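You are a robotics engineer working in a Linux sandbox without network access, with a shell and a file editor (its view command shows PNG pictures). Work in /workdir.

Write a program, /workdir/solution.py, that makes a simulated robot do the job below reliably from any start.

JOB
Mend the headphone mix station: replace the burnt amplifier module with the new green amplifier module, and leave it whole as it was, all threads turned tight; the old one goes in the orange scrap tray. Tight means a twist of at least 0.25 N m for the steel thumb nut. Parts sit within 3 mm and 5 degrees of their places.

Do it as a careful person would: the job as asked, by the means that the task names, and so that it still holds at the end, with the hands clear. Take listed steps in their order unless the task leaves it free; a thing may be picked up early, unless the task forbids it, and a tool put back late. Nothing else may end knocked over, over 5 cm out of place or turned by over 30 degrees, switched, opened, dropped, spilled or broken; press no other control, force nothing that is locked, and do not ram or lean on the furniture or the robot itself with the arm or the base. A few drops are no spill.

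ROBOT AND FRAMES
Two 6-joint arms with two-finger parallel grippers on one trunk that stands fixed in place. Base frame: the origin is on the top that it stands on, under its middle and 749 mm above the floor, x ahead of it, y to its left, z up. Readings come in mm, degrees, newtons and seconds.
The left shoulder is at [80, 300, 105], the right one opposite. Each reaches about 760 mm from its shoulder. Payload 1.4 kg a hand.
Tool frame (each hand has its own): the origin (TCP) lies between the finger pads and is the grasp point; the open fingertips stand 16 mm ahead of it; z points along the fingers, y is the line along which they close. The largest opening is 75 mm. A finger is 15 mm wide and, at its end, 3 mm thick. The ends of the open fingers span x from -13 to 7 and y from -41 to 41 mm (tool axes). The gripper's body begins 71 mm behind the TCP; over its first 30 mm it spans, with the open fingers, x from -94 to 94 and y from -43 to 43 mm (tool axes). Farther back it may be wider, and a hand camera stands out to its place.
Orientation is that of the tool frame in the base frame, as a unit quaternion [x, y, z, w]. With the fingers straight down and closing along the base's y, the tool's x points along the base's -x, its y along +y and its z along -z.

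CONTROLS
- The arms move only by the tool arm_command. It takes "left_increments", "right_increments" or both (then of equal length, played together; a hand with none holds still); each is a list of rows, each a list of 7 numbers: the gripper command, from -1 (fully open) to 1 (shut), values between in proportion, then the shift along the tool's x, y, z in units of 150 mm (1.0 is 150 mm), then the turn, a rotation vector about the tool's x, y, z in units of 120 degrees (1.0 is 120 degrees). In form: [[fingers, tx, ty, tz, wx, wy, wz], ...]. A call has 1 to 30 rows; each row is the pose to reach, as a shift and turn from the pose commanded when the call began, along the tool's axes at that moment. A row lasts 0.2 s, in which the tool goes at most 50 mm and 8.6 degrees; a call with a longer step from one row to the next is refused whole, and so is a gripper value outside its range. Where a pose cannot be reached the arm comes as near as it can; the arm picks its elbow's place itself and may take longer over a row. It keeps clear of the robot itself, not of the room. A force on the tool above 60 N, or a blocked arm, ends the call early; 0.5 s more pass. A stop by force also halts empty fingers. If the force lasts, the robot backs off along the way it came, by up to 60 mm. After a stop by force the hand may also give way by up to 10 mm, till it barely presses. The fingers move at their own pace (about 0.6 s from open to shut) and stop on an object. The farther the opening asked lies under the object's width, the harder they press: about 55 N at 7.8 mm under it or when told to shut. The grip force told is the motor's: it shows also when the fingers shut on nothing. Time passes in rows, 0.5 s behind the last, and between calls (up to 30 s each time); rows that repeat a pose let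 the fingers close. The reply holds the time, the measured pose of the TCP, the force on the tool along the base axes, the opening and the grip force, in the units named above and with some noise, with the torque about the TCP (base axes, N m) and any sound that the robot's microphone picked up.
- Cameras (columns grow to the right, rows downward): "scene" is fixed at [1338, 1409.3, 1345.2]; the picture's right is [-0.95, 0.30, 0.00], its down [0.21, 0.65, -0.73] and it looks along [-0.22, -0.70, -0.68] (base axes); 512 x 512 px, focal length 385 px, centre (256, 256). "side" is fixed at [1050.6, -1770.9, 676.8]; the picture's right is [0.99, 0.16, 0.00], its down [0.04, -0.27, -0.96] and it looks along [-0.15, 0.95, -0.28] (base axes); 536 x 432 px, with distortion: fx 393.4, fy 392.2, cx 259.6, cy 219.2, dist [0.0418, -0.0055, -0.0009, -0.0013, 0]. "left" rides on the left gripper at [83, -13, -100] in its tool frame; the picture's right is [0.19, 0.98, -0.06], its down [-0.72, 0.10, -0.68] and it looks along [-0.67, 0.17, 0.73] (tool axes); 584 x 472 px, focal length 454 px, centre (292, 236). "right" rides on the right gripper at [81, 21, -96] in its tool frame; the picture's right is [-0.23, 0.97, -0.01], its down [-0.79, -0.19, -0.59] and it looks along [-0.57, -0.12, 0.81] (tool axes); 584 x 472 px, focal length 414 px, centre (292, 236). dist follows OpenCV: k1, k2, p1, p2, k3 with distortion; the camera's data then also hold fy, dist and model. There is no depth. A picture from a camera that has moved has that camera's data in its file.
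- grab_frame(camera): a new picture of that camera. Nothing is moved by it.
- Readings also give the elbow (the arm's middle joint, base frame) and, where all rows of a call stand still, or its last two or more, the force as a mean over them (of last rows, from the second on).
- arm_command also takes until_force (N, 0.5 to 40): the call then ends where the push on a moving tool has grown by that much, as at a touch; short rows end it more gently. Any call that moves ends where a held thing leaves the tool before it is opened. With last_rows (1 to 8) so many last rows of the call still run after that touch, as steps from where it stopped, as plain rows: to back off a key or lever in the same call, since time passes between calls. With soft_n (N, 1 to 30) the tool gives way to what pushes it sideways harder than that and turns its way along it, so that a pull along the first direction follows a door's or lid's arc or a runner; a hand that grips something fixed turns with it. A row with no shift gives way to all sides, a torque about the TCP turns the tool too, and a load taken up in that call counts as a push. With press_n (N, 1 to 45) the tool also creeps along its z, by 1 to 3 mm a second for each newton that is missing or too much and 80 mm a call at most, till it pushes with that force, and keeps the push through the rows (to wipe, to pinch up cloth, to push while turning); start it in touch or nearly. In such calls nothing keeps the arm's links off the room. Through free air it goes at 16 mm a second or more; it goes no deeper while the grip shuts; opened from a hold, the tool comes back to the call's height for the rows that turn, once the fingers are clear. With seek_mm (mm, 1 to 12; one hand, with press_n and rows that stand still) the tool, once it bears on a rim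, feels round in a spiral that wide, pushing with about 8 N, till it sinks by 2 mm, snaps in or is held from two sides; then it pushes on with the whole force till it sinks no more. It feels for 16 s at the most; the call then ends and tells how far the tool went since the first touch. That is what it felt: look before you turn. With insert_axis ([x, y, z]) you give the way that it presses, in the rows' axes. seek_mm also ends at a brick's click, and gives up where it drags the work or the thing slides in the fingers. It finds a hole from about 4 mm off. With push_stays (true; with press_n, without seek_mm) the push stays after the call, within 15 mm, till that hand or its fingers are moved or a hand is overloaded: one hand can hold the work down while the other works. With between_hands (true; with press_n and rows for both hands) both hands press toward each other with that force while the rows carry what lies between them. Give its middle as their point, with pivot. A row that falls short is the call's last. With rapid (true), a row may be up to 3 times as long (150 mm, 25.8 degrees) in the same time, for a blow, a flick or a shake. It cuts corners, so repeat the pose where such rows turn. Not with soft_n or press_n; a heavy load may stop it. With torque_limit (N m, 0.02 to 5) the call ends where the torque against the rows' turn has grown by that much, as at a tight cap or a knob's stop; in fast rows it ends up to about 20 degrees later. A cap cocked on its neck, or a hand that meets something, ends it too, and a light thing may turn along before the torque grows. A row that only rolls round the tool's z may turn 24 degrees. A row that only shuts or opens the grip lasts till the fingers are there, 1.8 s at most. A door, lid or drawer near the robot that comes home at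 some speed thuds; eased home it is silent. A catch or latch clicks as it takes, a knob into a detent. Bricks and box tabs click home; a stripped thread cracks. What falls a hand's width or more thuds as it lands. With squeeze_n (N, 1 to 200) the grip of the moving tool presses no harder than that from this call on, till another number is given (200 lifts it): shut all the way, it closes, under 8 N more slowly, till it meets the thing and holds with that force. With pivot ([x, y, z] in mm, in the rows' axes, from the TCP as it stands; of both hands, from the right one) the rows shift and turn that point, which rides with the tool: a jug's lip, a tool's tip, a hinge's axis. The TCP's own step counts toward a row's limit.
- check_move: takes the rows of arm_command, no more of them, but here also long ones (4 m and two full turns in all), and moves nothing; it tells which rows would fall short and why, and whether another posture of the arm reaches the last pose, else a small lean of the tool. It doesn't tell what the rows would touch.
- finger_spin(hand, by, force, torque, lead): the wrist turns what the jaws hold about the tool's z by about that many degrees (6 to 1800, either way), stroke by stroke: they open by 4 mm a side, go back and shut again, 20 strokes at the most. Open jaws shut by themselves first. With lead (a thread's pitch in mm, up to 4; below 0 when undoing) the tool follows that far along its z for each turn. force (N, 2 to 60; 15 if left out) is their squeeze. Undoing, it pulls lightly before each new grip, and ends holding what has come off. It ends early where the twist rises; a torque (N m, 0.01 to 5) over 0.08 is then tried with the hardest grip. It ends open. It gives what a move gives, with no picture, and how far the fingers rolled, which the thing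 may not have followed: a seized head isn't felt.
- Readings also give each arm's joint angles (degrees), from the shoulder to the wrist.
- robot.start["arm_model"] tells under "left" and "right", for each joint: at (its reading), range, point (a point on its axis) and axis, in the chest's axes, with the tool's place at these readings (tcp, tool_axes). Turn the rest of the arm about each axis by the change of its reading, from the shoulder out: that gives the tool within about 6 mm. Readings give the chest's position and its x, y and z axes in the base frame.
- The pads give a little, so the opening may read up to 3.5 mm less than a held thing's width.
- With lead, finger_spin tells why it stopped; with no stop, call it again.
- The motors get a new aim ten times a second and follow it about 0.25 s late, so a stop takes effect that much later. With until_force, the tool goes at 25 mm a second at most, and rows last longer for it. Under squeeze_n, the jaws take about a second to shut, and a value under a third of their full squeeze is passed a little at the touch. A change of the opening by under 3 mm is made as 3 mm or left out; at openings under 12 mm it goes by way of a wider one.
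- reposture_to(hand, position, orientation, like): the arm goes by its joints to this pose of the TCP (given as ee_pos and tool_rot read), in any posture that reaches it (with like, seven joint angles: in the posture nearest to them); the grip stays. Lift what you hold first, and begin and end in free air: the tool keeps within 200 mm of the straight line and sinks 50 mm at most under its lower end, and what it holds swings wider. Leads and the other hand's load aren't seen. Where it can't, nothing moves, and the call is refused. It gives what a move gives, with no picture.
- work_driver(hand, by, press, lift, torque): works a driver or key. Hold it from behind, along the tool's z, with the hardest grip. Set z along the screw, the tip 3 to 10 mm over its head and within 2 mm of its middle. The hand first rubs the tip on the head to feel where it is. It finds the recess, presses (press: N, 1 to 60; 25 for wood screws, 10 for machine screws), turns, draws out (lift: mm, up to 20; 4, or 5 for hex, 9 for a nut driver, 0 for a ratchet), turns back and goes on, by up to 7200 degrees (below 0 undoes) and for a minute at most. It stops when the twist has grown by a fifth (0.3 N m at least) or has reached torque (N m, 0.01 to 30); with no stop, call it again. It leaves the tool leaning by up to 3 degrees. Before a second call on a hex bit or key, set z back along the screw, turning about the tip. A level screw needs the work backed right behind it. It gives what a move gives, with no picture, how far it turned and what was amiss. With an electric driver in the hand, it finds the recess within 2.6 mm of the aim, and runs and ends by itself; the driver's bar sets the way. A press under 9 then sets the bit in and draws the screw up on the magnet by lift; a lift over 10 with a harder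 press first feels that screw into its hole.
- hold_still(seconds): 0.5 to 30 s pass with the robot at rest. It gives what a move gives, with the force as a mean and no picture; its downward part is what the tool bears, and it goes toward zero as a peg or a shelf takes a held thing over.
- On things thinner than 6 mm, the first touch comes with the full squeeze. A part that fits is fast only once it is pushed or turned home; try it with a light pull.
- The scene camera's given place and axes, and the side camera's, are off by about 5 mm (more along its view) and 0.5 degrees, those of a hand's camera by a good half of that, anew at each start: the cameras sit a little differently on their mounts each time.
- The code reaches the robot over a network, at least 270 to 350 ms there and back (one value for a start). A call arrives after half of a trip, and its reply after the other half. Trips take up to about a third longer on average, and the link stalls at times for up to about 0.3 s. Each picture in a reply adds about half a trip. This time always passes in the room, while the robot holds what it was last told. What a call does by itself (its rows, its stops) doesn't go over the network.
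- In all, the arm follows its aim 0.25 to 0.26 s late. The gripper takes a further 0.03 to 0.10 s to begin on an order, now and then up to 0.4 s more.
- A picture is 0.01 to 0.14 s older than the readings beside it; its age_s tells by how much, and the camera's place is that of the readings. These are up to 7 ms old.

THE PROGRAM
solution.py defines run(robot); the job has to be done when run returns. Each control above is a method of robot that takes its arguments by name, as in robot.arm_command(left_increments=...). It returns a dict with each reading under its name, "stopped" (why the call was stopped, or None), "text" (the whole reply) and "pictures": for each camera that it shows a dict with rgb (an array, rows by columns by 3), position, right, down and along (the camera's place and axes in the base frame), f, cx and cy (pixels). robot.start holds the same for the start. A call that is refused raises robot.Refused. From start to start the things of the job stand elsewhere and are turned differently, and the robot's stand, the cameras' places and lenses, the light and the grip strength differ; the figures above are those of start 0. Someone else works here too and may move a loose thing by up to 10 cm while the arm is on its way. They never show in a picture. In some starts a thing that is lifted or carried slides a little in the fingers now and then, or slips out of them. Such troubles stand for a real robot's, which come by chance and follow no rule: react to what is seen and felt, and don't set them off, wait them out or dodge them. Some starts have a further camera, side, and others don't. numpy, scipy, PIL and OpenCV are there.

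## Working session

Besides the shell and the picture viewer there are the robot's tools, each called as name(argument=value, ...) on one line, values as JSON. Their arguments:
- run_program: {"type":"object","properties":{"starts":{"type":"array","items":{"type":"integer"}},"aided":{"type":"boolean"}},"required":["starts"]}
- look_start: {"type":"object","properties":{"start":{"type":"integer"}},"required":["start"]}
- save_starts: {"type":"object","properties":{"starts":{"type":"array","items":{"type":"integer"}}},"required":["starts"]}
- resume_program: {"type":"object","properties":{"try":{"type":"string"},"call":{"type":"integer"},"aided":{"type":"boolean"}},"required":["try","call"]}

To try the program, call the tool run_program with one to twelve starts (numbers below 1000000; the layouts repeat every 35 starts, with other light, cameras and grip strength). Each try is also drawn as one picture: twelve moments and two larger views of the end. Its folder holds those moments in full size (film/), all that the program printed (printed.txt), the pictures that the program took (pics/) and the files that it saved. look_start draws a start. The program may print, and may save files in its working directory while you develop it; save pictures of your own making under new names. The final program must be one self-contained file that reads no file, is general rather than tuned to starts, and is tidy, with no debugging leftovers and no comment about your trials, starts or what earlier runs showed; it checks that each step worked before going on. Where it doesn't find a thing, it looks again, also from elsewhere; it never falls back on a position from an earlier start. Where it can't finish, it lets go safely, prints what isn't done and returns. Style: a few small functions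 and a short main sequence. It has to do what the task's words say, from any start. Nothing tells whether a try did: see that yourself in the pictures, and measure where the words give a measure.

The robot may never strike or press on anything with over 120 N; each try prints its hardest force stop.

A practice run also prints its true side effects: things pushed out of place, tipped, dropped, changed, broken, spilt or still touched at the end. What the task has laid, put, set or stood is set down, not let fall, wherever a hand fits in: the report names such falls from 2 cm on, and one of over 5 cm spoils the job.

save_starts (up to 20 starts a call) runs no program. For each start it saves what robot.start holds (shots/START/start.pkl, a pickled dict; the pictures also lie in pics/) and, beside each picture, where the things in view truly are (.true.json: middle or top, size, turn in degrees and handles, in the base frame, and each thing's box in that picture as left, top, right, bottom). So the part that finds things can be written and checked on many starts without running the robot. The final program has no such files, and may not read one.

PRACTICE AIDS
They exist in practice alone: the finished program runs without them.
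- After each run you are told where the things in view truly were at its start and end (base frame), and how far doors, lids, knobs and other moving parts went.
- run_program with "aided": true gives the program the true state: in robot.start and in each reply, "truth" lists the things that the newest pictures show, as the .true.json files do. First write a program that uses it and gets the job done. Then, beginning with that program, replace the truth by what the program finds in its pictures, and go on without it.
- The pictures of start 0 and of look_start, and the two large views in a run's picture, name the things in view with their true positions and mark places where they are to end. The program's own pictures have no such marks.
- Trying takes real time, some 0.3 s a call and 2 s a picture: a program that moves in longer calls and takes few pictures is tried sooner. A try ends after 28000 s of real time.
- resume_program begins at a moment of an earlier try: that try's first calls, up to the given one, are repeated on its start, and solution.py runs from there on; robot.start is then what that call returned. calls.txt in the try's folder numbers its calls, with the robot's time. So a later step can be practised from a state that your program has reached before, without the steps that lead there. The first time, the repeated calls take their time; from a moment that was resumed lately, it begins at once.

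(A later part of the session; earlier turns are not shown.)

```bash
cd /workdir && ls && wc -l src/*.py && cat src/a_geometry.py src/b_vision.py
```

```text
__pycache__
build.py
cal.py
cal2.py
cal3.py
dev.py
devlib.py
err.py
exp_nut.py
fake.py
fing.py
fitcase.py
fitmod.py
fitsmall.py
geo.py
guard.py
guardfit.py
lab.py
lag.py
m.py
mont.py
old
own.py
pics
plan_test.py
runs
shots
sol.py
solution.py
src
start0
stiff.py
t1.py
t2.py
t3.py
tab.py
tab2.py
tracer.py
v
vis.py
  136 src/a_geometry.py
  240 src/b_vision.py
  190 src/c_parts.py
   62 src/d_calibration.py
  239 src/e_arm.py
  132 src/f_bench.py
  154 src/g_seeing.py
 1153 total
"""Replaces the amplifier module of the headphone mix station.

The hand cameras match edge models of the parts; the same sightings calibrate
both arms.  Units are mm, degrees and newtons, and poses are 4 x 4 matrices.
"""
import contextlib
import itertools

import cv2
import numpy as np
from scipy.spatial.transform import Rotation

# ------------------------------------------------------------------ poses


def pose(rotation=np.eye(3), position=(0, 0, 0)):
    T = np.eye(4)
    T[:3, :3], T[:3, 3] = rotation, position
    return T


def shift(x=0.0, y=0.0, z=0.0):
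    """Translation; takes arrays as well."""
    T = np.zeros(np.broadcast(x, y, z).shape + (4, 4)) + np.eye(4)
    T[..., 0, 3], T[..., 1, 3], T[..., 2, 3] = x, y, z
    return T


def turn(axis, degrees):
    """Rotation about x, y or z (0, 1, 2); takes an array of angles as well."""
    a = np.radians(degrees)
    i, j = (axis + 1) % 3, (axis + 2) % 3
    T = np.zeros(np.shape(a) + (4, 4)) + np.eye(4)
    T[..., i, i] = T[..., j, j] = np.cos(a)
    T[..., j, i], T[..., i, j] = np.sin(a), -np.sin(a)
    return T


def level(x, y, z, yaw):
    return shift(x, y, z) @ turn(2, yaw)


def yaw_of(T):
    return np.degrees(np.arctan2(T[1, 0] - T[0, 1], T[0, 0] + T[1, 1]))


def tilt_of(T):
    return np.degrees(np.arccos(np.clip(T[..., 2, 2], -1, 1)))


def wrap(degrees, period=360):
    return (degrees + period / 2) % period - period / 2


def inv(T):
    return pose(T[:3, :3].T, -T[:3, :3].T @ T[:3, 3])


def apply(T, points):
    return np.asarray(points, float) @ T[:3, :3].T + T[:3, 3]


def exp6(x):
    """Pose from a shift and a rotation vector."""
    return pose(cv2.Rodrigues(np.radians(np.asarray(x[3:], float)))[0], x[:3])


def log6(T):
    return np.r_[T[:3, 3], np.degrees(Rotation.from_matrix(T[:3, :3]).as_rotvec())]


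def norm(v):
    return np.linalg.norm(v, axis=-1)


def grid(*axes):
    return np.array(list(itertools.product(*axes)), float).T


SAME, DOWN = np.eye(4), turn(1, 180)

# ------------------------------------------------------------------ the arms' geometry

SHOULDER = {"left": np.array([60., 300, 105]), "right": np.array([60., -300, 105])}
LINKS = [(0, 0, 0), (20, 0, 0), (0, 0, 264), (-60, 0, 245), (0, 0, 74), (0, 0, 0)]
AXES = [2, 1, 1, 1, 0, 2]
WRIST_TO_TOOL = shift(44, 0, 166.27)
LOWER = np.array([-148, -88, 2, -88, -88, -118.])
UPPER = np.array([148, 118, 175, 88, 88, 118.])
STIFFNESS = np.array([80, 80, 80, 10, 10, 10.])  # N m per radian
TIP = 15.8  # the fingertips ahead of the TCP


def frames(side, q):
    """The six link frames and the tool's frame, for one posture or many."""
    T, out = shift(*SHOULDER[side]), []
    for k, (link, axis) in enumerate(zip(LINKS, AXES)):
        T = T @ shift(*link) @ turn(axis, q[..., k])
        out.append(T)
    return out + [T @ WRIST_TO_TOOL]


def forward(side, q):
    return frames(side, q)[-1]


def inverse(side, T):
    """Joint angles for one tool pose or many; NaN where it is out of reach."""
    x, y, z = np.moveaxis((T @ inv(WRIST_TO_TOOL))[..., :3, 3] - SHOULDER[side], -1, 0)
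    swing = np.degrees(np.arctan2(y, x))
    R = turn(2, -swing) @ T
    pitch = np.arctan2(R[..., 0, 2], R[..., 2, 2]) % (2 * np.pi)
    r, z = np.hypot(x, y) - 20 - 74 * np.sin(pitch), z - 74 * np.cos(pitch)
    upper, fore = 264, np.hypot(60, 245)
    with np.errstate(invalid="ignore"):
        bend = np.arccos((r * r + z * z - upper ** 2 - fore ** 2) / (2 * upper * fore))
    lift = np.arctan2(r, z) - np.arctan2(fore * np.sin(bend), upper + fore * np.cos(bend))
    elbow = bend + np.arctan2(60, 245)
    return np.degrees(np.stack([np.radians(swing), lift, elbow, pitch - lift - elbow,
                                -np.arcsin(R[..., 1, 2].clip(-1, 1)), np.arctan2(R[..., 1, 0], R[..., 1, 1])], -1))


def slack(q):
    """Degrees left to the nearest joint limit or to a stretched elbow."""
    room = np.minimum(q - LOWER, UPPER - q)
    room[..., 2] -= 28
    return np.nan_to_num(room.min(-1), nan=-99)


def jacobian(side, q, point=(0, 0, 0)):
    """Metres that a point of the tool moves per radian of each joint, for one posture or many."""
    *links, tool = frames(side, q)
    at = (tool @ np.r_[point, 1])[..., :3]
    return np.stack([np.cross(T[..., :3, axis], at - T[..., :3, 3]) for T, axis in zip(links, AXES)], -2) / 1000


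# ------------------------------------------------------------------ pictures and edge models
# An edge model is a function of the eye's position (in the part's frame).  It returns rows of
# [point, direction out across the edge, tangent, colour contrast across the edge].

MIX = np.array([[.333, .333, .333], [1.2, -1.2, 0], [.5, .5, -1]], np.float32)
ANY = np.zeros(3)
COARSE, MARGIN = 3, 80
CELL = 3
CHART = np.concatenate(np.meshgrid(np.arange(-150, 660, CELL), np.arange(-780, 780, CELL), 0), -1)


def log_colour(rgb):
    """Brightness and two colour differences, all but free of the lighting."""
    return np.log(np.asarray(rgb, np.float32) + 20) @ MIX.T


def contrast(inside, outside):
    d = log_colour(outside) - log_colour(inside)
    return d / norm(d)


def line(a, b, out, colour=ANY, n=8):
    a, b = np.array(a, float), np.array(b, float)
    t = (np.arange(n) + .5) / n
    return np.c_[a + t[:, None] * (b - a), np.tile(np.r_[out, (b - a) / norm(b - a), colour], (n, 1))]


def circle(centre, radius, colour=ANY, n=24):
    a = (np.arange(n) + .5) * 2 * np.pi / n
    out = np.c_[np.cos(a), np.sin(a), 0 * a]
    return np.c_[centre + radius * out, out, -out[:, 1], out[:, 0], 0 * a, np.tile(colour, (n, 1))]


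def rectangle(centre, length, width, colour=ANY, step=5):
    corners = np.add(centre, np.array([[-1, -1, 0], [1, -1, 0], [1, 1, 0], [-1, 1, 0]]) * (length / 2, width / 2, 0))
    outs = [(0, -1, 0), (1, 0, 0), (0, 1, 0), (-1, 0, 0)]
    return np.vstack([line(corners[i], corners[(i + 1) % 4], outs[i], colour, int((length, width)[i % 2] / step) + 1)
                      for i in range(4)])


def stripe(a, b, width, colour, n):
    """The two edges of a level line of this width."""
    out = np.cross((0, 0, 1), np.subtract(b, a)) / norm(np.subtract(b, a))
    return np.vstack([line(a + s * width / 2 * out, b + s * width / 2 * out, s * out, colour, n) for s in (-1, 1)])


def flanks(eye, centre, radius, low, high, colour=ANY, n=4):
    """The two outlines of an upright cylinder."""
    d = eye[:2] - centre[:2]
    half = np.arccos(min(radius / (norm(d) + 1e-9), 1))
    outs = [np.array([np.cos(a), np.sin(a), 0]) for a in np.arctan2(d[1], d[0]) + np.array([half, -half])]
    return np.vstack([line(centre + radius * o + (0, 0, low), centre + radius * o + (0, 0, high), o, colour, n)
                      for o in outs])


def facing(edges, eye, sign=1):
    """The edges on the side towards the eye, or with sign -1 on the far side."""
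    return edges[sign * ((eye - edges[:, :3]) * edges[:, 3:6]).sum(1) > 0]


def unhidden(edges, eye, cylinders=(), boxes=()):
    """Drops the edges behind upright cylinders (x, y, radius, low, high) or boxes (low, high)."""
    P = edges[:, :3] + .6 * edges[:, 3:6]
    D = np.where(np.abs(eye - P) < 1e-9, 1e-9, eye - P)
    hidden = np.zeros(len(P), bool)
    for x, y, radius, low, high in cylinders:
        q = P[:, :2] - (x, y)
        a, b = (D[:, :2] ** 2).sum(1), (q * D[:, :2]).sum(1)
        root = np.sqrt(np.maximum(b * b - a * ((q * q).sum(1) - radius ** 2), 0))
        t0, t1 = (low - P[:, 2]) / D[:, 2], (high - P[:, 2]) / D[:, 2]
        enter = np.maximum((-b - root) / a, np.minimum(t0, t1))
        hidden |= np.minimum((root - b) / a, np.maximum(t0, t1)) > np.maximum(enter, 0) + 1e-3
    for low, high in boxes:
        t0, t1 = (np.array(low) - P) / D, (np.array(high) - P) / D
        hidden |= np.maximum(t0, t1).min(1) > np.maximum(np.minimum(t0, t1).max(1), 0) + 1e-3
    return edges[~hidden]


def turned(eye, profile, colour=ANY):
    """The outline of a part that is turned about z; its profile is (radius, height) from the bottom up."""
    corners = np.array([(0, profile[0][1]), *profile, (0, profile[-1][1])])
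    normals = np.diff(corners, axis=0)[:, ::-1] * (1, -1)
    edges = [flanks(eye, np.zeros(3), r, low + .5, high - .5, colour, int((high - low) / 2))
             for (r, low), (same, high) in itertools.pairwise(profile) if r == same and high - low > 3]
    for (r, z), faces in zip(profile, itertools.pairwise(normals / norm(normals)[:, None])):
        ring = circle((0, 0, z), r, colour, 32)
        lit = np.c_[((eye - ring[:, :3]) * ring[:, 3:6]).sum(1), np.full(32, eye[2] - z)] @ np.transpose(faces) > 0
        ring[:, 3:6] = ring[:, 3:6] * sum(faces)[0] + (0, 0, sum(faces)[1])
        edges.append(ring[lit[:, 0] != lit[:, 1]])
    return np.vstack(edges)


def camera_pose(picture):
    u, _, vt = np.linalg.svd(np.array([picture["right"], picture["down"], picture["along"]]).T)
    return pose(u @ vt, picture["position"])


def sample(image, uv):
    uv = uv.astype(np.float32)
    return cv2.remap(image, uv[..., 0], uv[..., 1], cv2.INTER_LINEAR, borderMode=cv2.BORDER_REPLICATE)


class Match:
    """A fitted pose, the share and number of edge points that agree, and the fit's information."""

    def __init__(self, T, share=0.0, count=0, information=None):
        self.T, self.share, self.count, self.information = T, share, count, information
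        self.worth = (share - .5) * np.sqrt(count)


class View:
    """A picture and its camera's pose; parts are fitted in the frame that this pose is given in."""

    def __init__(self, picture, camera):
        self.picture, self.rgb, self.f, self.camera = picture, picture["rgb"], picture["f"], camera
        self.centre = np.array([picture["cx"], picture["cy"]]) - .5
        self.soft = cv2.GaussianBlur(self.rgb.astype(np.float32), (0, 0), .7)
        self.covered = np.zeros(self.rgb.shape[:2], np.uint8)
        self.size = np.array(self.covered.shape[::-1])
        self.gradients, self.responses = None, {}

    def pixel(self, Q):
        return Q[..., :2] / np.maximum(Q[..., 2:], 1) * self.f + self.centre

    def project(self, points):
        return self.pixel(apply(inv(self.camera), points))

    def cover(self, points):
        """Marks the outline of these points as hiding what lies behind it."""
        Q = apply(inv(self.camera), points)
        if Q[:, 2].max() > 10:
            hull = cv2.convexHull(self.pixel(np.maximum(Q, (-1e9, -1e9, 5))).round().astype(np.int32))
            cv2.fillConvexPoly(self.covered, hull, 1)
            cv2.polylines(self.covered, [hull], True, 1, 8)

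    def shows(self, uv):
        inside = ((uv > 3) & (uv < self.size - 4)).all(-1)
        uv = np.where(inside[..., None], uv, 0).round().astype(int)
        return inside & (self.covered[uv[..., 1], uv[..., 0]] == 0)

    def chart(self, height):
        """The colours of a level plane as seen from above, and where the picture shows it well."""
        points = CHART + (0, 0, height)
        uv, away = self.project(points), norm(points - self.camera[:3, 3])
        return log_colour(sample(self.soft, uv)), self.shows(uv) & (away < 2.1 * (self.camera[2, 3] - height))

    def patches(self, colour, radius, height, count):
        """The places on a level plane that look most like a round patch of this colour."""
        colours, seen = self.chart(height)
        unlike = np.minimum(norm((colours - log_colour(colour)) * np.float32([.35, 1, 1])), 1.2)
        inner, outer = (cv2.GaussianBlur(unlike * seen, (0, 0), s) / (cv2.GaussianBlur(np.float32(seen), (0, 0), s) + 1e-6)
                        for s in (.55 * radius / CELL, 1.6 * radius / CELL))
        score = (outer - 1.3 * inner + 1) * seen
        peaks = seen & (score == cv2.dilate(score, np.ones((radius, radius))))
        return CHART[peaks][np.argsort(-score[peaks])[:count]] + (0, 0, height)

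    def outline(self, model, C):
        """The model's edges for a pose in the camera's frame, with their pixels and normals."""
        edges = model(inv(C)[:3, 3])
        Q = apply(C, edges[:, :3])
        edges, Q = edges[Q[:, 2] > 20], Q[Q[:, 2] > 20]
        uv = self.pixel(Q)
        out, along = (self.pixel(Q + .1 * edges[:, k:k + 3] @ C[:3, :3].T) - uv for k in (3, 6))
        normals = along[:, ::-1] * (1, -1) / (norm(along)[:, None] + 1e-12)
        return edges, uv, normals * np.where((normals * out).sum(1) < 0, -1, 1)[:, None]

    def edge_offsets(self, uv, normals, colours, reach):
        """How far along each normal the nearest fitting edge lies, and its strength."""
        steps = np.arange(-reach - 2, reach + 3.0)
        spots = uv[:, None] + steps[:, None] * normals[:, None]
        rgb = sum(sample(self.soft, spots + k * (normals[:, ::-1] * (-1, 1))[:, None]) for k in (-1, 0, 1)) / 3
        profile = log_colour(rgb)
        change, steps = profile[:, 2:] - profile[:, :-2], steps[1:-1]
        rise = np.where(colours.any(1)[:, None], np.einsum("nkc,nc->nk", change, colours), norm(change))
        rise *= rise > .45 * norm(change)
        peaks = rise * (rise >= np.roll(rise, 1, 1)) * (rise > np.roll(rise, -1, 1))
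        peaks[:, [0, -1]] = 0
        worth = np.minimum(peaks, .25 + .2 * peaks) * np.exp(-.5 * (steps / (.7 * reach)) ** 2)
        n, k = np.arange(len(uv)), worth.argmax(1).clip(2, len(steps) - 3)
        plain = rgb[:, 2:] - rgb[:, :-2]
        near = np.einsum("nkc,nc->nk", plain[n[:, None], k[:, None] + np.arange(-2, 3)], plain[n, k])
        m = near[:, 1:4].argmax(1)
        a, b, c = near[n, m], near[n, m + 1], near[n, m + 2]
        return steps[k] + m - 1 + np.clip(.5 * (a - c) / np.minimum(a - 2 * b + c, -1e-6), -.5, .5), peaks[n, k]

    def fit(self, model, T, sigma, reaches=(10, 6, 4, 3, 3), prior=None, axes=SAME):
        """Fits a part's pose; sigma is the room around the prior, along axes given in the part's frame."""
        C, expected = inv(self.camera) @ T, inv(self.camera) @ (T if prior is None else prior)
        scaled = np.transpose([log6(inv(axes) @ exp6(.01 * step) @ axes) / .01 / sigma for step in np.eye(6)])
        stiffness = scaled.T @ scaled
        for reach in reaches:
            edges, uv, normals = self.outline(model, C)
            seen = self.shows(uv)
            if seen.sum() < 8:
                return Match(T)
            edges, uv, normals = edges[seen], uv[seen], normals[seen]
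            offsets, strength = self.edge_offsets(uv, normals, edges[:, 9:], reach)
            goal = (uv * normals).sum(1) + offsets
            for cut in (1.3 * reach, .65 * reach, .43 * reach):
                Q = apply(C, edges[:, :3])
                miss = goal - (self.pixel(Q) * normals).sum(1)
                pull = np.c_[normals, -(normals * Q[:, :2]).sum(1) / Q[:, 2]] * self.f / Q[:, 2:] @ C[:3, :3]
                J = np.c_[pull, np.radians(np.cross(edges[:, :3], pull))]
                weight = np.clip((strength - .03) / .12, 0, 1) * np.clip(1 - (miss / cut) ** 2, 0, 1) ** 2
                information = J.T @ (J * weight[:, None]) + stiffness
                C = C @ exp6(np.linalg.solve(information, J.T @ (weight * miss) - stiffness @ log6(inv(expected) @ C)))
        good = (np.abs(miss) < 1) & (strength > .05)
        return Match(self.camera @ C, good.mean(), good.sum(), information)

    def response(self, direction, *colour):
        """Coarse map of how well the picture shows an edge of this direction and contrast."""
        if self.gradients is None:
            small = cv2.resize(log_colour(self.soft), None, fx=1 / COARSE, fy=1 / COARSE, interpolation=cv2.INTER_AREA)
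            small = cv2.GaussianBlur(small, (0, 0), .6)
            clear = cv2.resize(self.covered, small.shape[1::-1], interpolation=cv2.INTER_NEAREST)[..., None] == 0
            self.gradients = [cv2.Sobel(small, -1, 1 - k, k, ksize=1) * clear for k in (0, 1)]
        if (direction, colour) not in self.responses:
            (gx, gy), (c, s) = self.gradients, np.float32([np.cos(direction * np.pi / 8), np.sin(direction * np.pi / 8)])
            across, along = gx * c + gy * s, gx * s - gy * c
            power, stray = (np.einsum("ijc,ijc->ij", g, g) for g in (across, along))
            fitting = np.maximum(across @ np.float32(colour), 0) ** 2 if any(colour) else power
            self.responses[direction, colour] = np.pad(fitting / (power + 2 * stray + .02), MARGIN)
        return self.responses[direction, colour]

    def slide(self, model, T, reach):
        """Slides a model up to reach pixels over the picture; gives the best score and pose."""
        m, C = min(int(reach / COARSE), MARGIN // 2), inv(self.camera) @ T
        edges, uv, normals = self.outline(model, C)
        cells = ((uv + .5) / COARSE - .5).round().astype(int)
        directions = (np.arctan2(normals[:, 1], normals[:, 0]) * 8 / np.pi).round().astype(int) % 16
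        near = ((cells >= -m) & (cells < self.size // COARSE + m)).all(1)
        score = np.zeros((2 * m + 1, 2 * m + 1), np.float32)
        for (u, v), direction, colour in zip((cells[near] + MARGIN).tolist(), directions[near].tolist(), edges[near, 9:].tolist()):
            score += self.response(direction, *colour)[v - m:v + m + 1, u - m:u + m + 1]
        dv, du = (np.array(np.unravel_index(score.argmax(), score.shape)) - m) * COARSE / self.f
        if C[2, 3] > 40:
            return score.max(), self.camera @ shift(du * C[2, 3], dv * C[2, 3]) @ C
        return score.max(), T
```

```bash
cd /workdir && cat src/c_parts.py src/d_calibration.py
```

```text
# ------------------------------------------------------------------ the parts
# The station's frame lies in the middle of the faceplate's top, x along the knobs, y towards the meter.

PLATE_TOP = 43  # over the table
BLACK, GREY, WHITE, CREAM = (30, 30, 30), (150, 140, 145), (235, 225, 225), (240, 200, 140)
KNOB_COLOURS = {"red": (200, 30, 40), "yellow": (235, 185, 30), "green": (30, 140, 60),
                "blue": (25, 70, 170), "white": WHITE}
SHAFTS = [np.array([x, -32., 0]) for x in range(-84, 85, 42)]
STUDS = [np.array([x, 34., 0]) for x in (-86, 86)]
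BOARD = -30.3  # the circuit board's top


def finger_edges(width):
    def model(eye):
        edges = []
        for s in (-1, 1):
            tip, knee, root, back, heel, front = (np.array([x, s * (width / 2 + y), z]) for x, y, z in (
                (6.6, 2.94, 14.4), (6.73, 7.53, -12.55), (7.2, 25, -55.3), (-6.7, 0, 14.4), (-40, 1.1, -30), (6.6, 0, 14.4)))
            edges += [line(tip + .08 * (knee - tip), knee + .1 * (tip - knee), (0, s, 0), n=12),
                      line(knee + .08 * (root - knee), root + .2 * (knee - root), (0, s, 0), n=14),
                      line(front + (0, .8 * s, .3), front + (0, 2 * s, .3), (0, 0, 1), n=2)]
            if s * eye[1] < width / 2 - 4:
                edges += [line(back + .1 * (heel - back), heel, (0, -s, 0), n=16),
                          line(front + .15 * (back - front), back + .2 * (front - back), (0, -s, 0), n=5)]
        return np.vstack(edges)
    return model


def finger_hulls(width):
    """Convex pieces of the fingers and their slide, in the tool's frame."""
    cuts = [(15.5, -7, 3), (-12.5, -26, 7.6), (-56, -50, 26), (-90, -50, 27)]
    hulls = [[(x, s * (width / 2 + y), z) for z, back, thick in pair for x in (7, back) for y in (0, thick)]
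             for s in (-1, 1) for pair in zip(cuts, cuts[1:])]
    return hulls + [list(itertools.product((7, -60), (-70, 70), (-62, -100)))]


class Part:
    """A thing with an edge model, whose frame lies in the middle of its underside.

    solids: its boxes.  patch: middle and radius of a patch of its colour.  lies: the tilts at which it can rest.
    spins: turns that change only its markings.  pinch, width, yaws, pitches: where and how it is grasped.
    entry: how high over its seat it first touches.  slant: how far from a resting tilt it may be seen.
    """

    lies, spins, slant, weight = [SAME], [0], 1, 0
    yaws, pitches = range(0, 360, 15), (0, -12, 12, -25, 25, -45, 45, -135, 135)

    def __init__(self, name, colour, home=SAME, seated=True):
        self.name, self.colour, self.home, self.seated = name, colour, home, seated
        self.T = None  # where it lies loose, if that is known

    @property
    def opening(self):
        return self.width + 15

    @property
    def corners(self):
        return np.vstack([grid(*zip(*solid)).T for solid in self.solids])

    def grasps(self):
        """Poses of the tool in the part's frame."""
        yaw, pitch = grid(self.yaws, self.pitches)
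        rise = 6 * np.abs(np.sin(np.radians(pitch))) * np.where(np.abs(pitch) < 90, 1, -1)
        return shift(*self.pinch) @ level(0, 0, rise, yaw) @ turn(1, pitch) @ shift(z=11) @ DOWN


class Knob(Part):
    solids, patch = [((-10.5, -10.5, 0), (10.5, 10.5, 22))], ((0, 0, 11), 12)
    lies, spins = [SAME, turn(0, 93), turn(0, 180)], range(0, 360, 15)
    pinch, width, entry = (0, 0, 9), 20.6, 14.4
    PROFILE = [(12.35, 0), (12.35, 2), (10.4, 3.5), (10.4, 21.1), (9.5, 22)]

    def edges(self, eye):
        paint, width = (BLACK, 2.2) if self.colour[1] > 150 else (WHITE, 2.6)
        paint, hue = contrast(paint, self.colour), contrast(self.colour, GREY) * (0, 1, 1)
        edges = [turned(eye, self.PROFILE, hue / norm(hue) if norm(hue) > .5 else ANY)]
        if eye[2] > 35:
            edges += [stripe((0, .5, 22.5), (0, 10, 22.5), width, paint, 6), line((-.6, 0, 22.5), (.6, 0, 22.5), (0, -1, 0), paint, 2)]
        if eye[1] > 10 + abs(eye[0]) / 2:
            edges += [line((s * width / 2, 10.65, 6), (s * width / 2, 10.65, 20), (s, 0, 0), paint, 7) for s in (-1, 1)]
        return unhidden(np.vstack(edges), eye, [(0, 0, 10.3, 0, 21), (0, 0, 12, 0, 2)])


class Nut(Part):
    solids, patch = [((-12, -12, 0), (12, 12, 15))], ((0, 0, 10), 13)
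    lies = [SAME, turn(0, 48), turn(0, 90), turn(0, 180)]
    pinch, width, entry = (0, 0, 9.5), 24.5, 6.9
    PROFILE = [(7.4, 0), (7.4, 5), (11.95, 5), (12.8, 5.9), (12.8, 13.9), (11.95, 14.9)]

    def edges(self, eye):
        edges = [turned(eye, self.PROFILE), circle((0, 0, 14.9 * (eye[2] > 7)), 3.2, contrast(BLACK, GREY), 10),
                 facing(circle((0, 0, 14.9), 11.95, n=32) if eye[2] > 7 else circle((0, 0, 0), 7.4), eye)]
        return unhidden(np.vstack(edges), eye, [(0, 0, 12.3, 5.5, 14.4), (0, 0, 7.2, .3, 6)])


class Module(Part):
    solids, patch = [((-15, -15, 6), (15, 15, 24)), ((-9, -2, 0), (9, 2, 6))], ((0, 0, 15), 17)
    lies = [SAME, turn(0, 21), turn(0, 40), turn(0, 90), turn(0, 180)]
    spins = yaws = (0, 90, 180, 270)
    pinch, width, entry, slant = (0, 0, 16.5), 30, 6, 10
    LETTERS = [(-9.7, 2.2, -7.6, 8.3), (-4.9, 2.2, -7, 8.3), (-2.65, 2.2, -2.65, 8.3), (2.7, 2.2, 2.7, 8.3),
               (5.4, 2.2, 5.4, 8.3), (-1.7, 7.7, -.3, 2.9), (1.7, 7.7, .3, 2.9), (6, 8.1, 9, 8.1),
               (-8, -8.4, -4.7, -8.4), (-.9, -8.7, -.9, -3.5), (3.3, -3.5, 5, -8.3), (7.3, -3.5, 5.6, -8.3)]

    def __init__(self, name, colour, burnt):
        super().__init__(name, colour, shift(0, 24, -30), seated=burnt)
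        ink = contrast((210, 210, 170), colour)
        self.letters = np.vstack([stripe((x0, y0, 24), (x1, y1, 24), 1.22, ink, 2)
                                  for x0, y0, x1, y1 in self.LETTERS[:2 if burnt else None]])

    def edges(self, eye):
        edges = [self.letters] * int(eye[2] > 24 + .15 * norm(eye))
        for T in turn(2, self.spins):
            x, y, z = apply(T.T, eye)
            lines = [((14.7, -13, 23.7), (14.7, 13, 23.7), (1, 0, 1))] * int((x > 15) != (z > 24))
            lines += [((14.7, -13, 6), (14.7, 13, 6), (1, 0, -1))] * int((x > 15) != (z < 6))
            lines += [((14.7, 14.7, 8), (14.7, 14.7, 22.5), (1, 1, 0))] * int((x > 15) != (y > 15))
            edges += [line(*apply(T, ends)) for ends in lines]
        return np.vstack(edges)


class Tray(Part):
    solids = [((-45, y, 0), (45, y + 4, 22)) for y in (-45, 41)] + [((x, -45, 0), (x + 4, 45, 22)) for x in (-45, 41)]
    patch, slant, floor = ((0, 0, 11), 45), 4, 4

    def edges(self, eye):
        outside = contrast(self.colour, GREY)
        return np.vstack([facing(rectangle((0, 0, 22), 90, 90, outside), eye, -1), facing(rectangle((0, 0, 22), 90, 90), eye),
                          facing(rectangle((0, 0, 0), 90, 90, outside), eye), rectangle((0, 0, 22), 82, 82, step=7)])


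class Plate(Part):
    """The faceplate; its frame is the station's."""

    solids, patch = [((-110, -65, -3), (110, 65, 0)), ((-29.9, 11.1, 0), (29.9, 40.9, 19.5))], ((0, 26, 20), 14)
    pinch, width, yaws, pitches = (0, 26, 8), 30, (0, 180), (0, -12, 12, -25, 25)
    entry, slant, weight = 18.4, 4, 4.8

    def __init__(self):
        super().__init__("faceplate", CREAM)
        edges = [rectangle((0, 0, 0), 219.3, 129.5, step=5.5),
                 rectangle((0, 26, 20), 52.3, 22.3, contrast(CREAM, (60, 50, 50)), 4),
                 rectangle((0, 26, 0), 60, 30, contrast(BLACK, GREY), 4.5)]
        for colour, at in zip(KNOB_COLOURS.values(), SHAFTS):
            edges += [circle(at, 17, contrast(colour, GREY), 32), circle(at, 14, contrast(GREY, colour), 20),
                      circle(at + (0, 21.5, 0), 1.75, contrast(BLACK, GREY), 6)]
        self.print, self.fittings = np.vstack(edges), []

    def edges(self, eye):
        edges, cylinders = [self.print], []
        for part in self.fittings:
            at = part.home[:3, 3]
            if part.seated and isinstance(part, Knob):
                edges += [flanks(eye, at, 10.5, 5, 18), facing(circle(at + (0, 0, 21.3), 10.3), eye, -1)]
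                cylinders += [(*at[:2], 9, 0, 21), (*at[:2], 11.5, 0, 4)]
            elif part.seated:
                cylinders.append((*at[:2], 12.5, 6, 18))
        return unhidden(np.vstack(edges), eye, cylinders, self.solids[1:])


class Case(Part):
    """The open case: rim, tracks, resistors, potentiometers and studs.  Its frame is the station's."""

    WALLS = [((-110, y, -43), (110, y + 3, -4)) for y in (-65, 62)] + [((x, -65, -43), (x + 3, 65, -4)) for x in (-110, 107)]
    PINS = [(at - 3, at + (3, 3, top)) for places, top in ((SHAFTS, 15.4), (STUDS, 7)) for at in places]
    solids = WALLS + PINS + [((-110, -65, -43), (110, 65, BOARD)), ((-16, 8, BOARD), (16, 40, -24))]
    solids += [(at - (8, 8, 30), at + (8, 8, -6)) for at in SHAFTS + STUDS]
    patch, slant = ((0, 0, -20), 60), 4

    def __init__(self):
        super().__init__("case", (30, 85, 40))
        track, resistor = (contrast(colour, self.colour) for colour in ((90, 170, 100), (170, 150, 110)))
        edges = [rectangle((0, 0, -3), 219, 129.3, step=6), rectangle((0, 0, -3), 213.8, 123.8, step=9)]
        for s in (-1, 1):
            edges += [stripe((s * 14, -1.05, BOARD), (s * 83, -1.05, BOARD), 1.47, track, 12),
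                      stripe((s * 8, -3.46, BOARD), (s * 38, -3.46, BOARD), 1.47, track, 4)]
            edges += [rectangle((s * x, y, -27.8), 8.5, 2.6, resistor) for x in (45, 60) for y in (51.85, 44.9, -5.8)]
        for x, y, _ in SHAFTS:
            edges += [stripe((x, -22, BOARD), (x, -8 if abs(x) == 42 else -2, BOARD), 1.47, track, 5), circle((x, y, -7.94), 8.7, n=16)]
        self.inside = np.vstack(edges)

    def edges(self, eye):
        edges = [self.inside] + [facing(circle(at + (0, 0, 6.9), 2.1, n=10), eye, -1) for at in STUDS]
        cylinders = [(*at[:2], 6, -30, -3) for at in STUDS]
        for at in SHAFTS:
            edges += [facing(circle(at + (0, 0, 15.4), 2.2, n=10), eye, -1), flanks(eye, at, 3.4, -6, 0, n=2)]
            cylinders += [(*at[:2], 8.8, -30, -8.8), (*at[:2], 3, -8, 13)]
        return unhidden(np.vstack(edges), eye, cylinders, self.WALLS + [((-17, 7, -30), (17, 41, -6))])


# ------------------------------------------------------------------ calibration


class Calibration:
    """Kalman filter over each arm's joint offsets, play and tool error, and the station's pose."""

    ARM_SIGMA = np.r_[1.5, 1.2, 1.5, 2.5, 2, 2.5, [.14] * 6, .8, .6, .8, .3, .3, .6]
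    PLACE = {"left": np.arange(18), "right": np.arange(18, 36)}

    def __init__(self):
        self.x = np.zeros(40)
        self.P = np.diag(np.r_[self.ARM_SIGMA, self.ARM_SIGMA, [30.] * 4] ** 2)

    def tool(self, side, q, x=None):
        """The tool's true pose at these joint readings."""
        x = (self.x if x is None else x)[self.PLACE[side]]
        return forward(side, q + x[:6] + x[6:12]) @ exp6(x[12:])

    def joints(self, side, T):
        """The joint readings at which the tool truly has this pose."""
        x = self.x[self.PLACE[side]]
        return inverse(side, T @ inv(exp6(x[12:]))) - x[:6] - x[6:12]

    @property
    def station(self):
        return level(*self.x[36:])

    def restart_station(self, T):
        """Forgets where the station was; it stands near T."""
        self.x[36:] = *T[:3, 3], yaw_of(T)
        self.P[36:, 36:] += np.eye(4) * 30 ** 2

    def moved(self, side, travel):
        """Joints that turn lose what was known of their play, and the offsets drift with the posture."""
        offsets, play = self.PLACE[side][:6], self.PLACE[side][6:12]
        keep = np.ones(40)
        keep[play] = .5 * np.exp(-np.abs(travel) / 20) + .5 * np.exp(-np.abs(travel) / 1)
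        self.x, self.P = self.x * keep, self.P * np.outer(keep, keep)
        self.P[play, play] += (1 - keep[play] ** 2) * self.ARM_SIGMA[6:12] ** 2
        self.P[offsets, offsets] += 1e-4 * np.abs(travel)

    def update(self, side, q, match):
        """Takes in a sighting of the station."""
        in_tool = inv(self.tool(side, q)) @ match.T

        def miss(x):
            return log6(inv(self.tool(side, q, x) @ in_tool) @ level(*x[36:]))
        noise = np.linalg.inv(match.information) + np.diag(np.square([.1, .1, .15, .08, .08, .06]))
        self.P[36:, 36:] += np.diag(np.square([.15, .15, 0, .04]))
        x, H = self.x, np.zeros((6, 40))
        for first in (True, False):
            error = miss(x)
            for k in np.r_[self.PLACE[side], 36:40]:
                H[:, k] = (miss(x + .01 * np.eye(40)[k]) - error) / .01
            if first and error @ np.linalg.solve(H @ self.P @ H.T + noise, error) > 25:
                self.P[36:, 36:] += np.diag(np.square([norm(error[:2]), norm(error[:2]), 0, error[5]]))
            gain = self.P @ H.T @ np.linalg.inv(H @ self.P @ H.T + noise)
            x = self.x - gain @ (error + H @ (self.x - x))
        self.x, self.P = x, self.P - gain @ H @ self.P
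        self.P = (self.P + self.P.T) / 2
```

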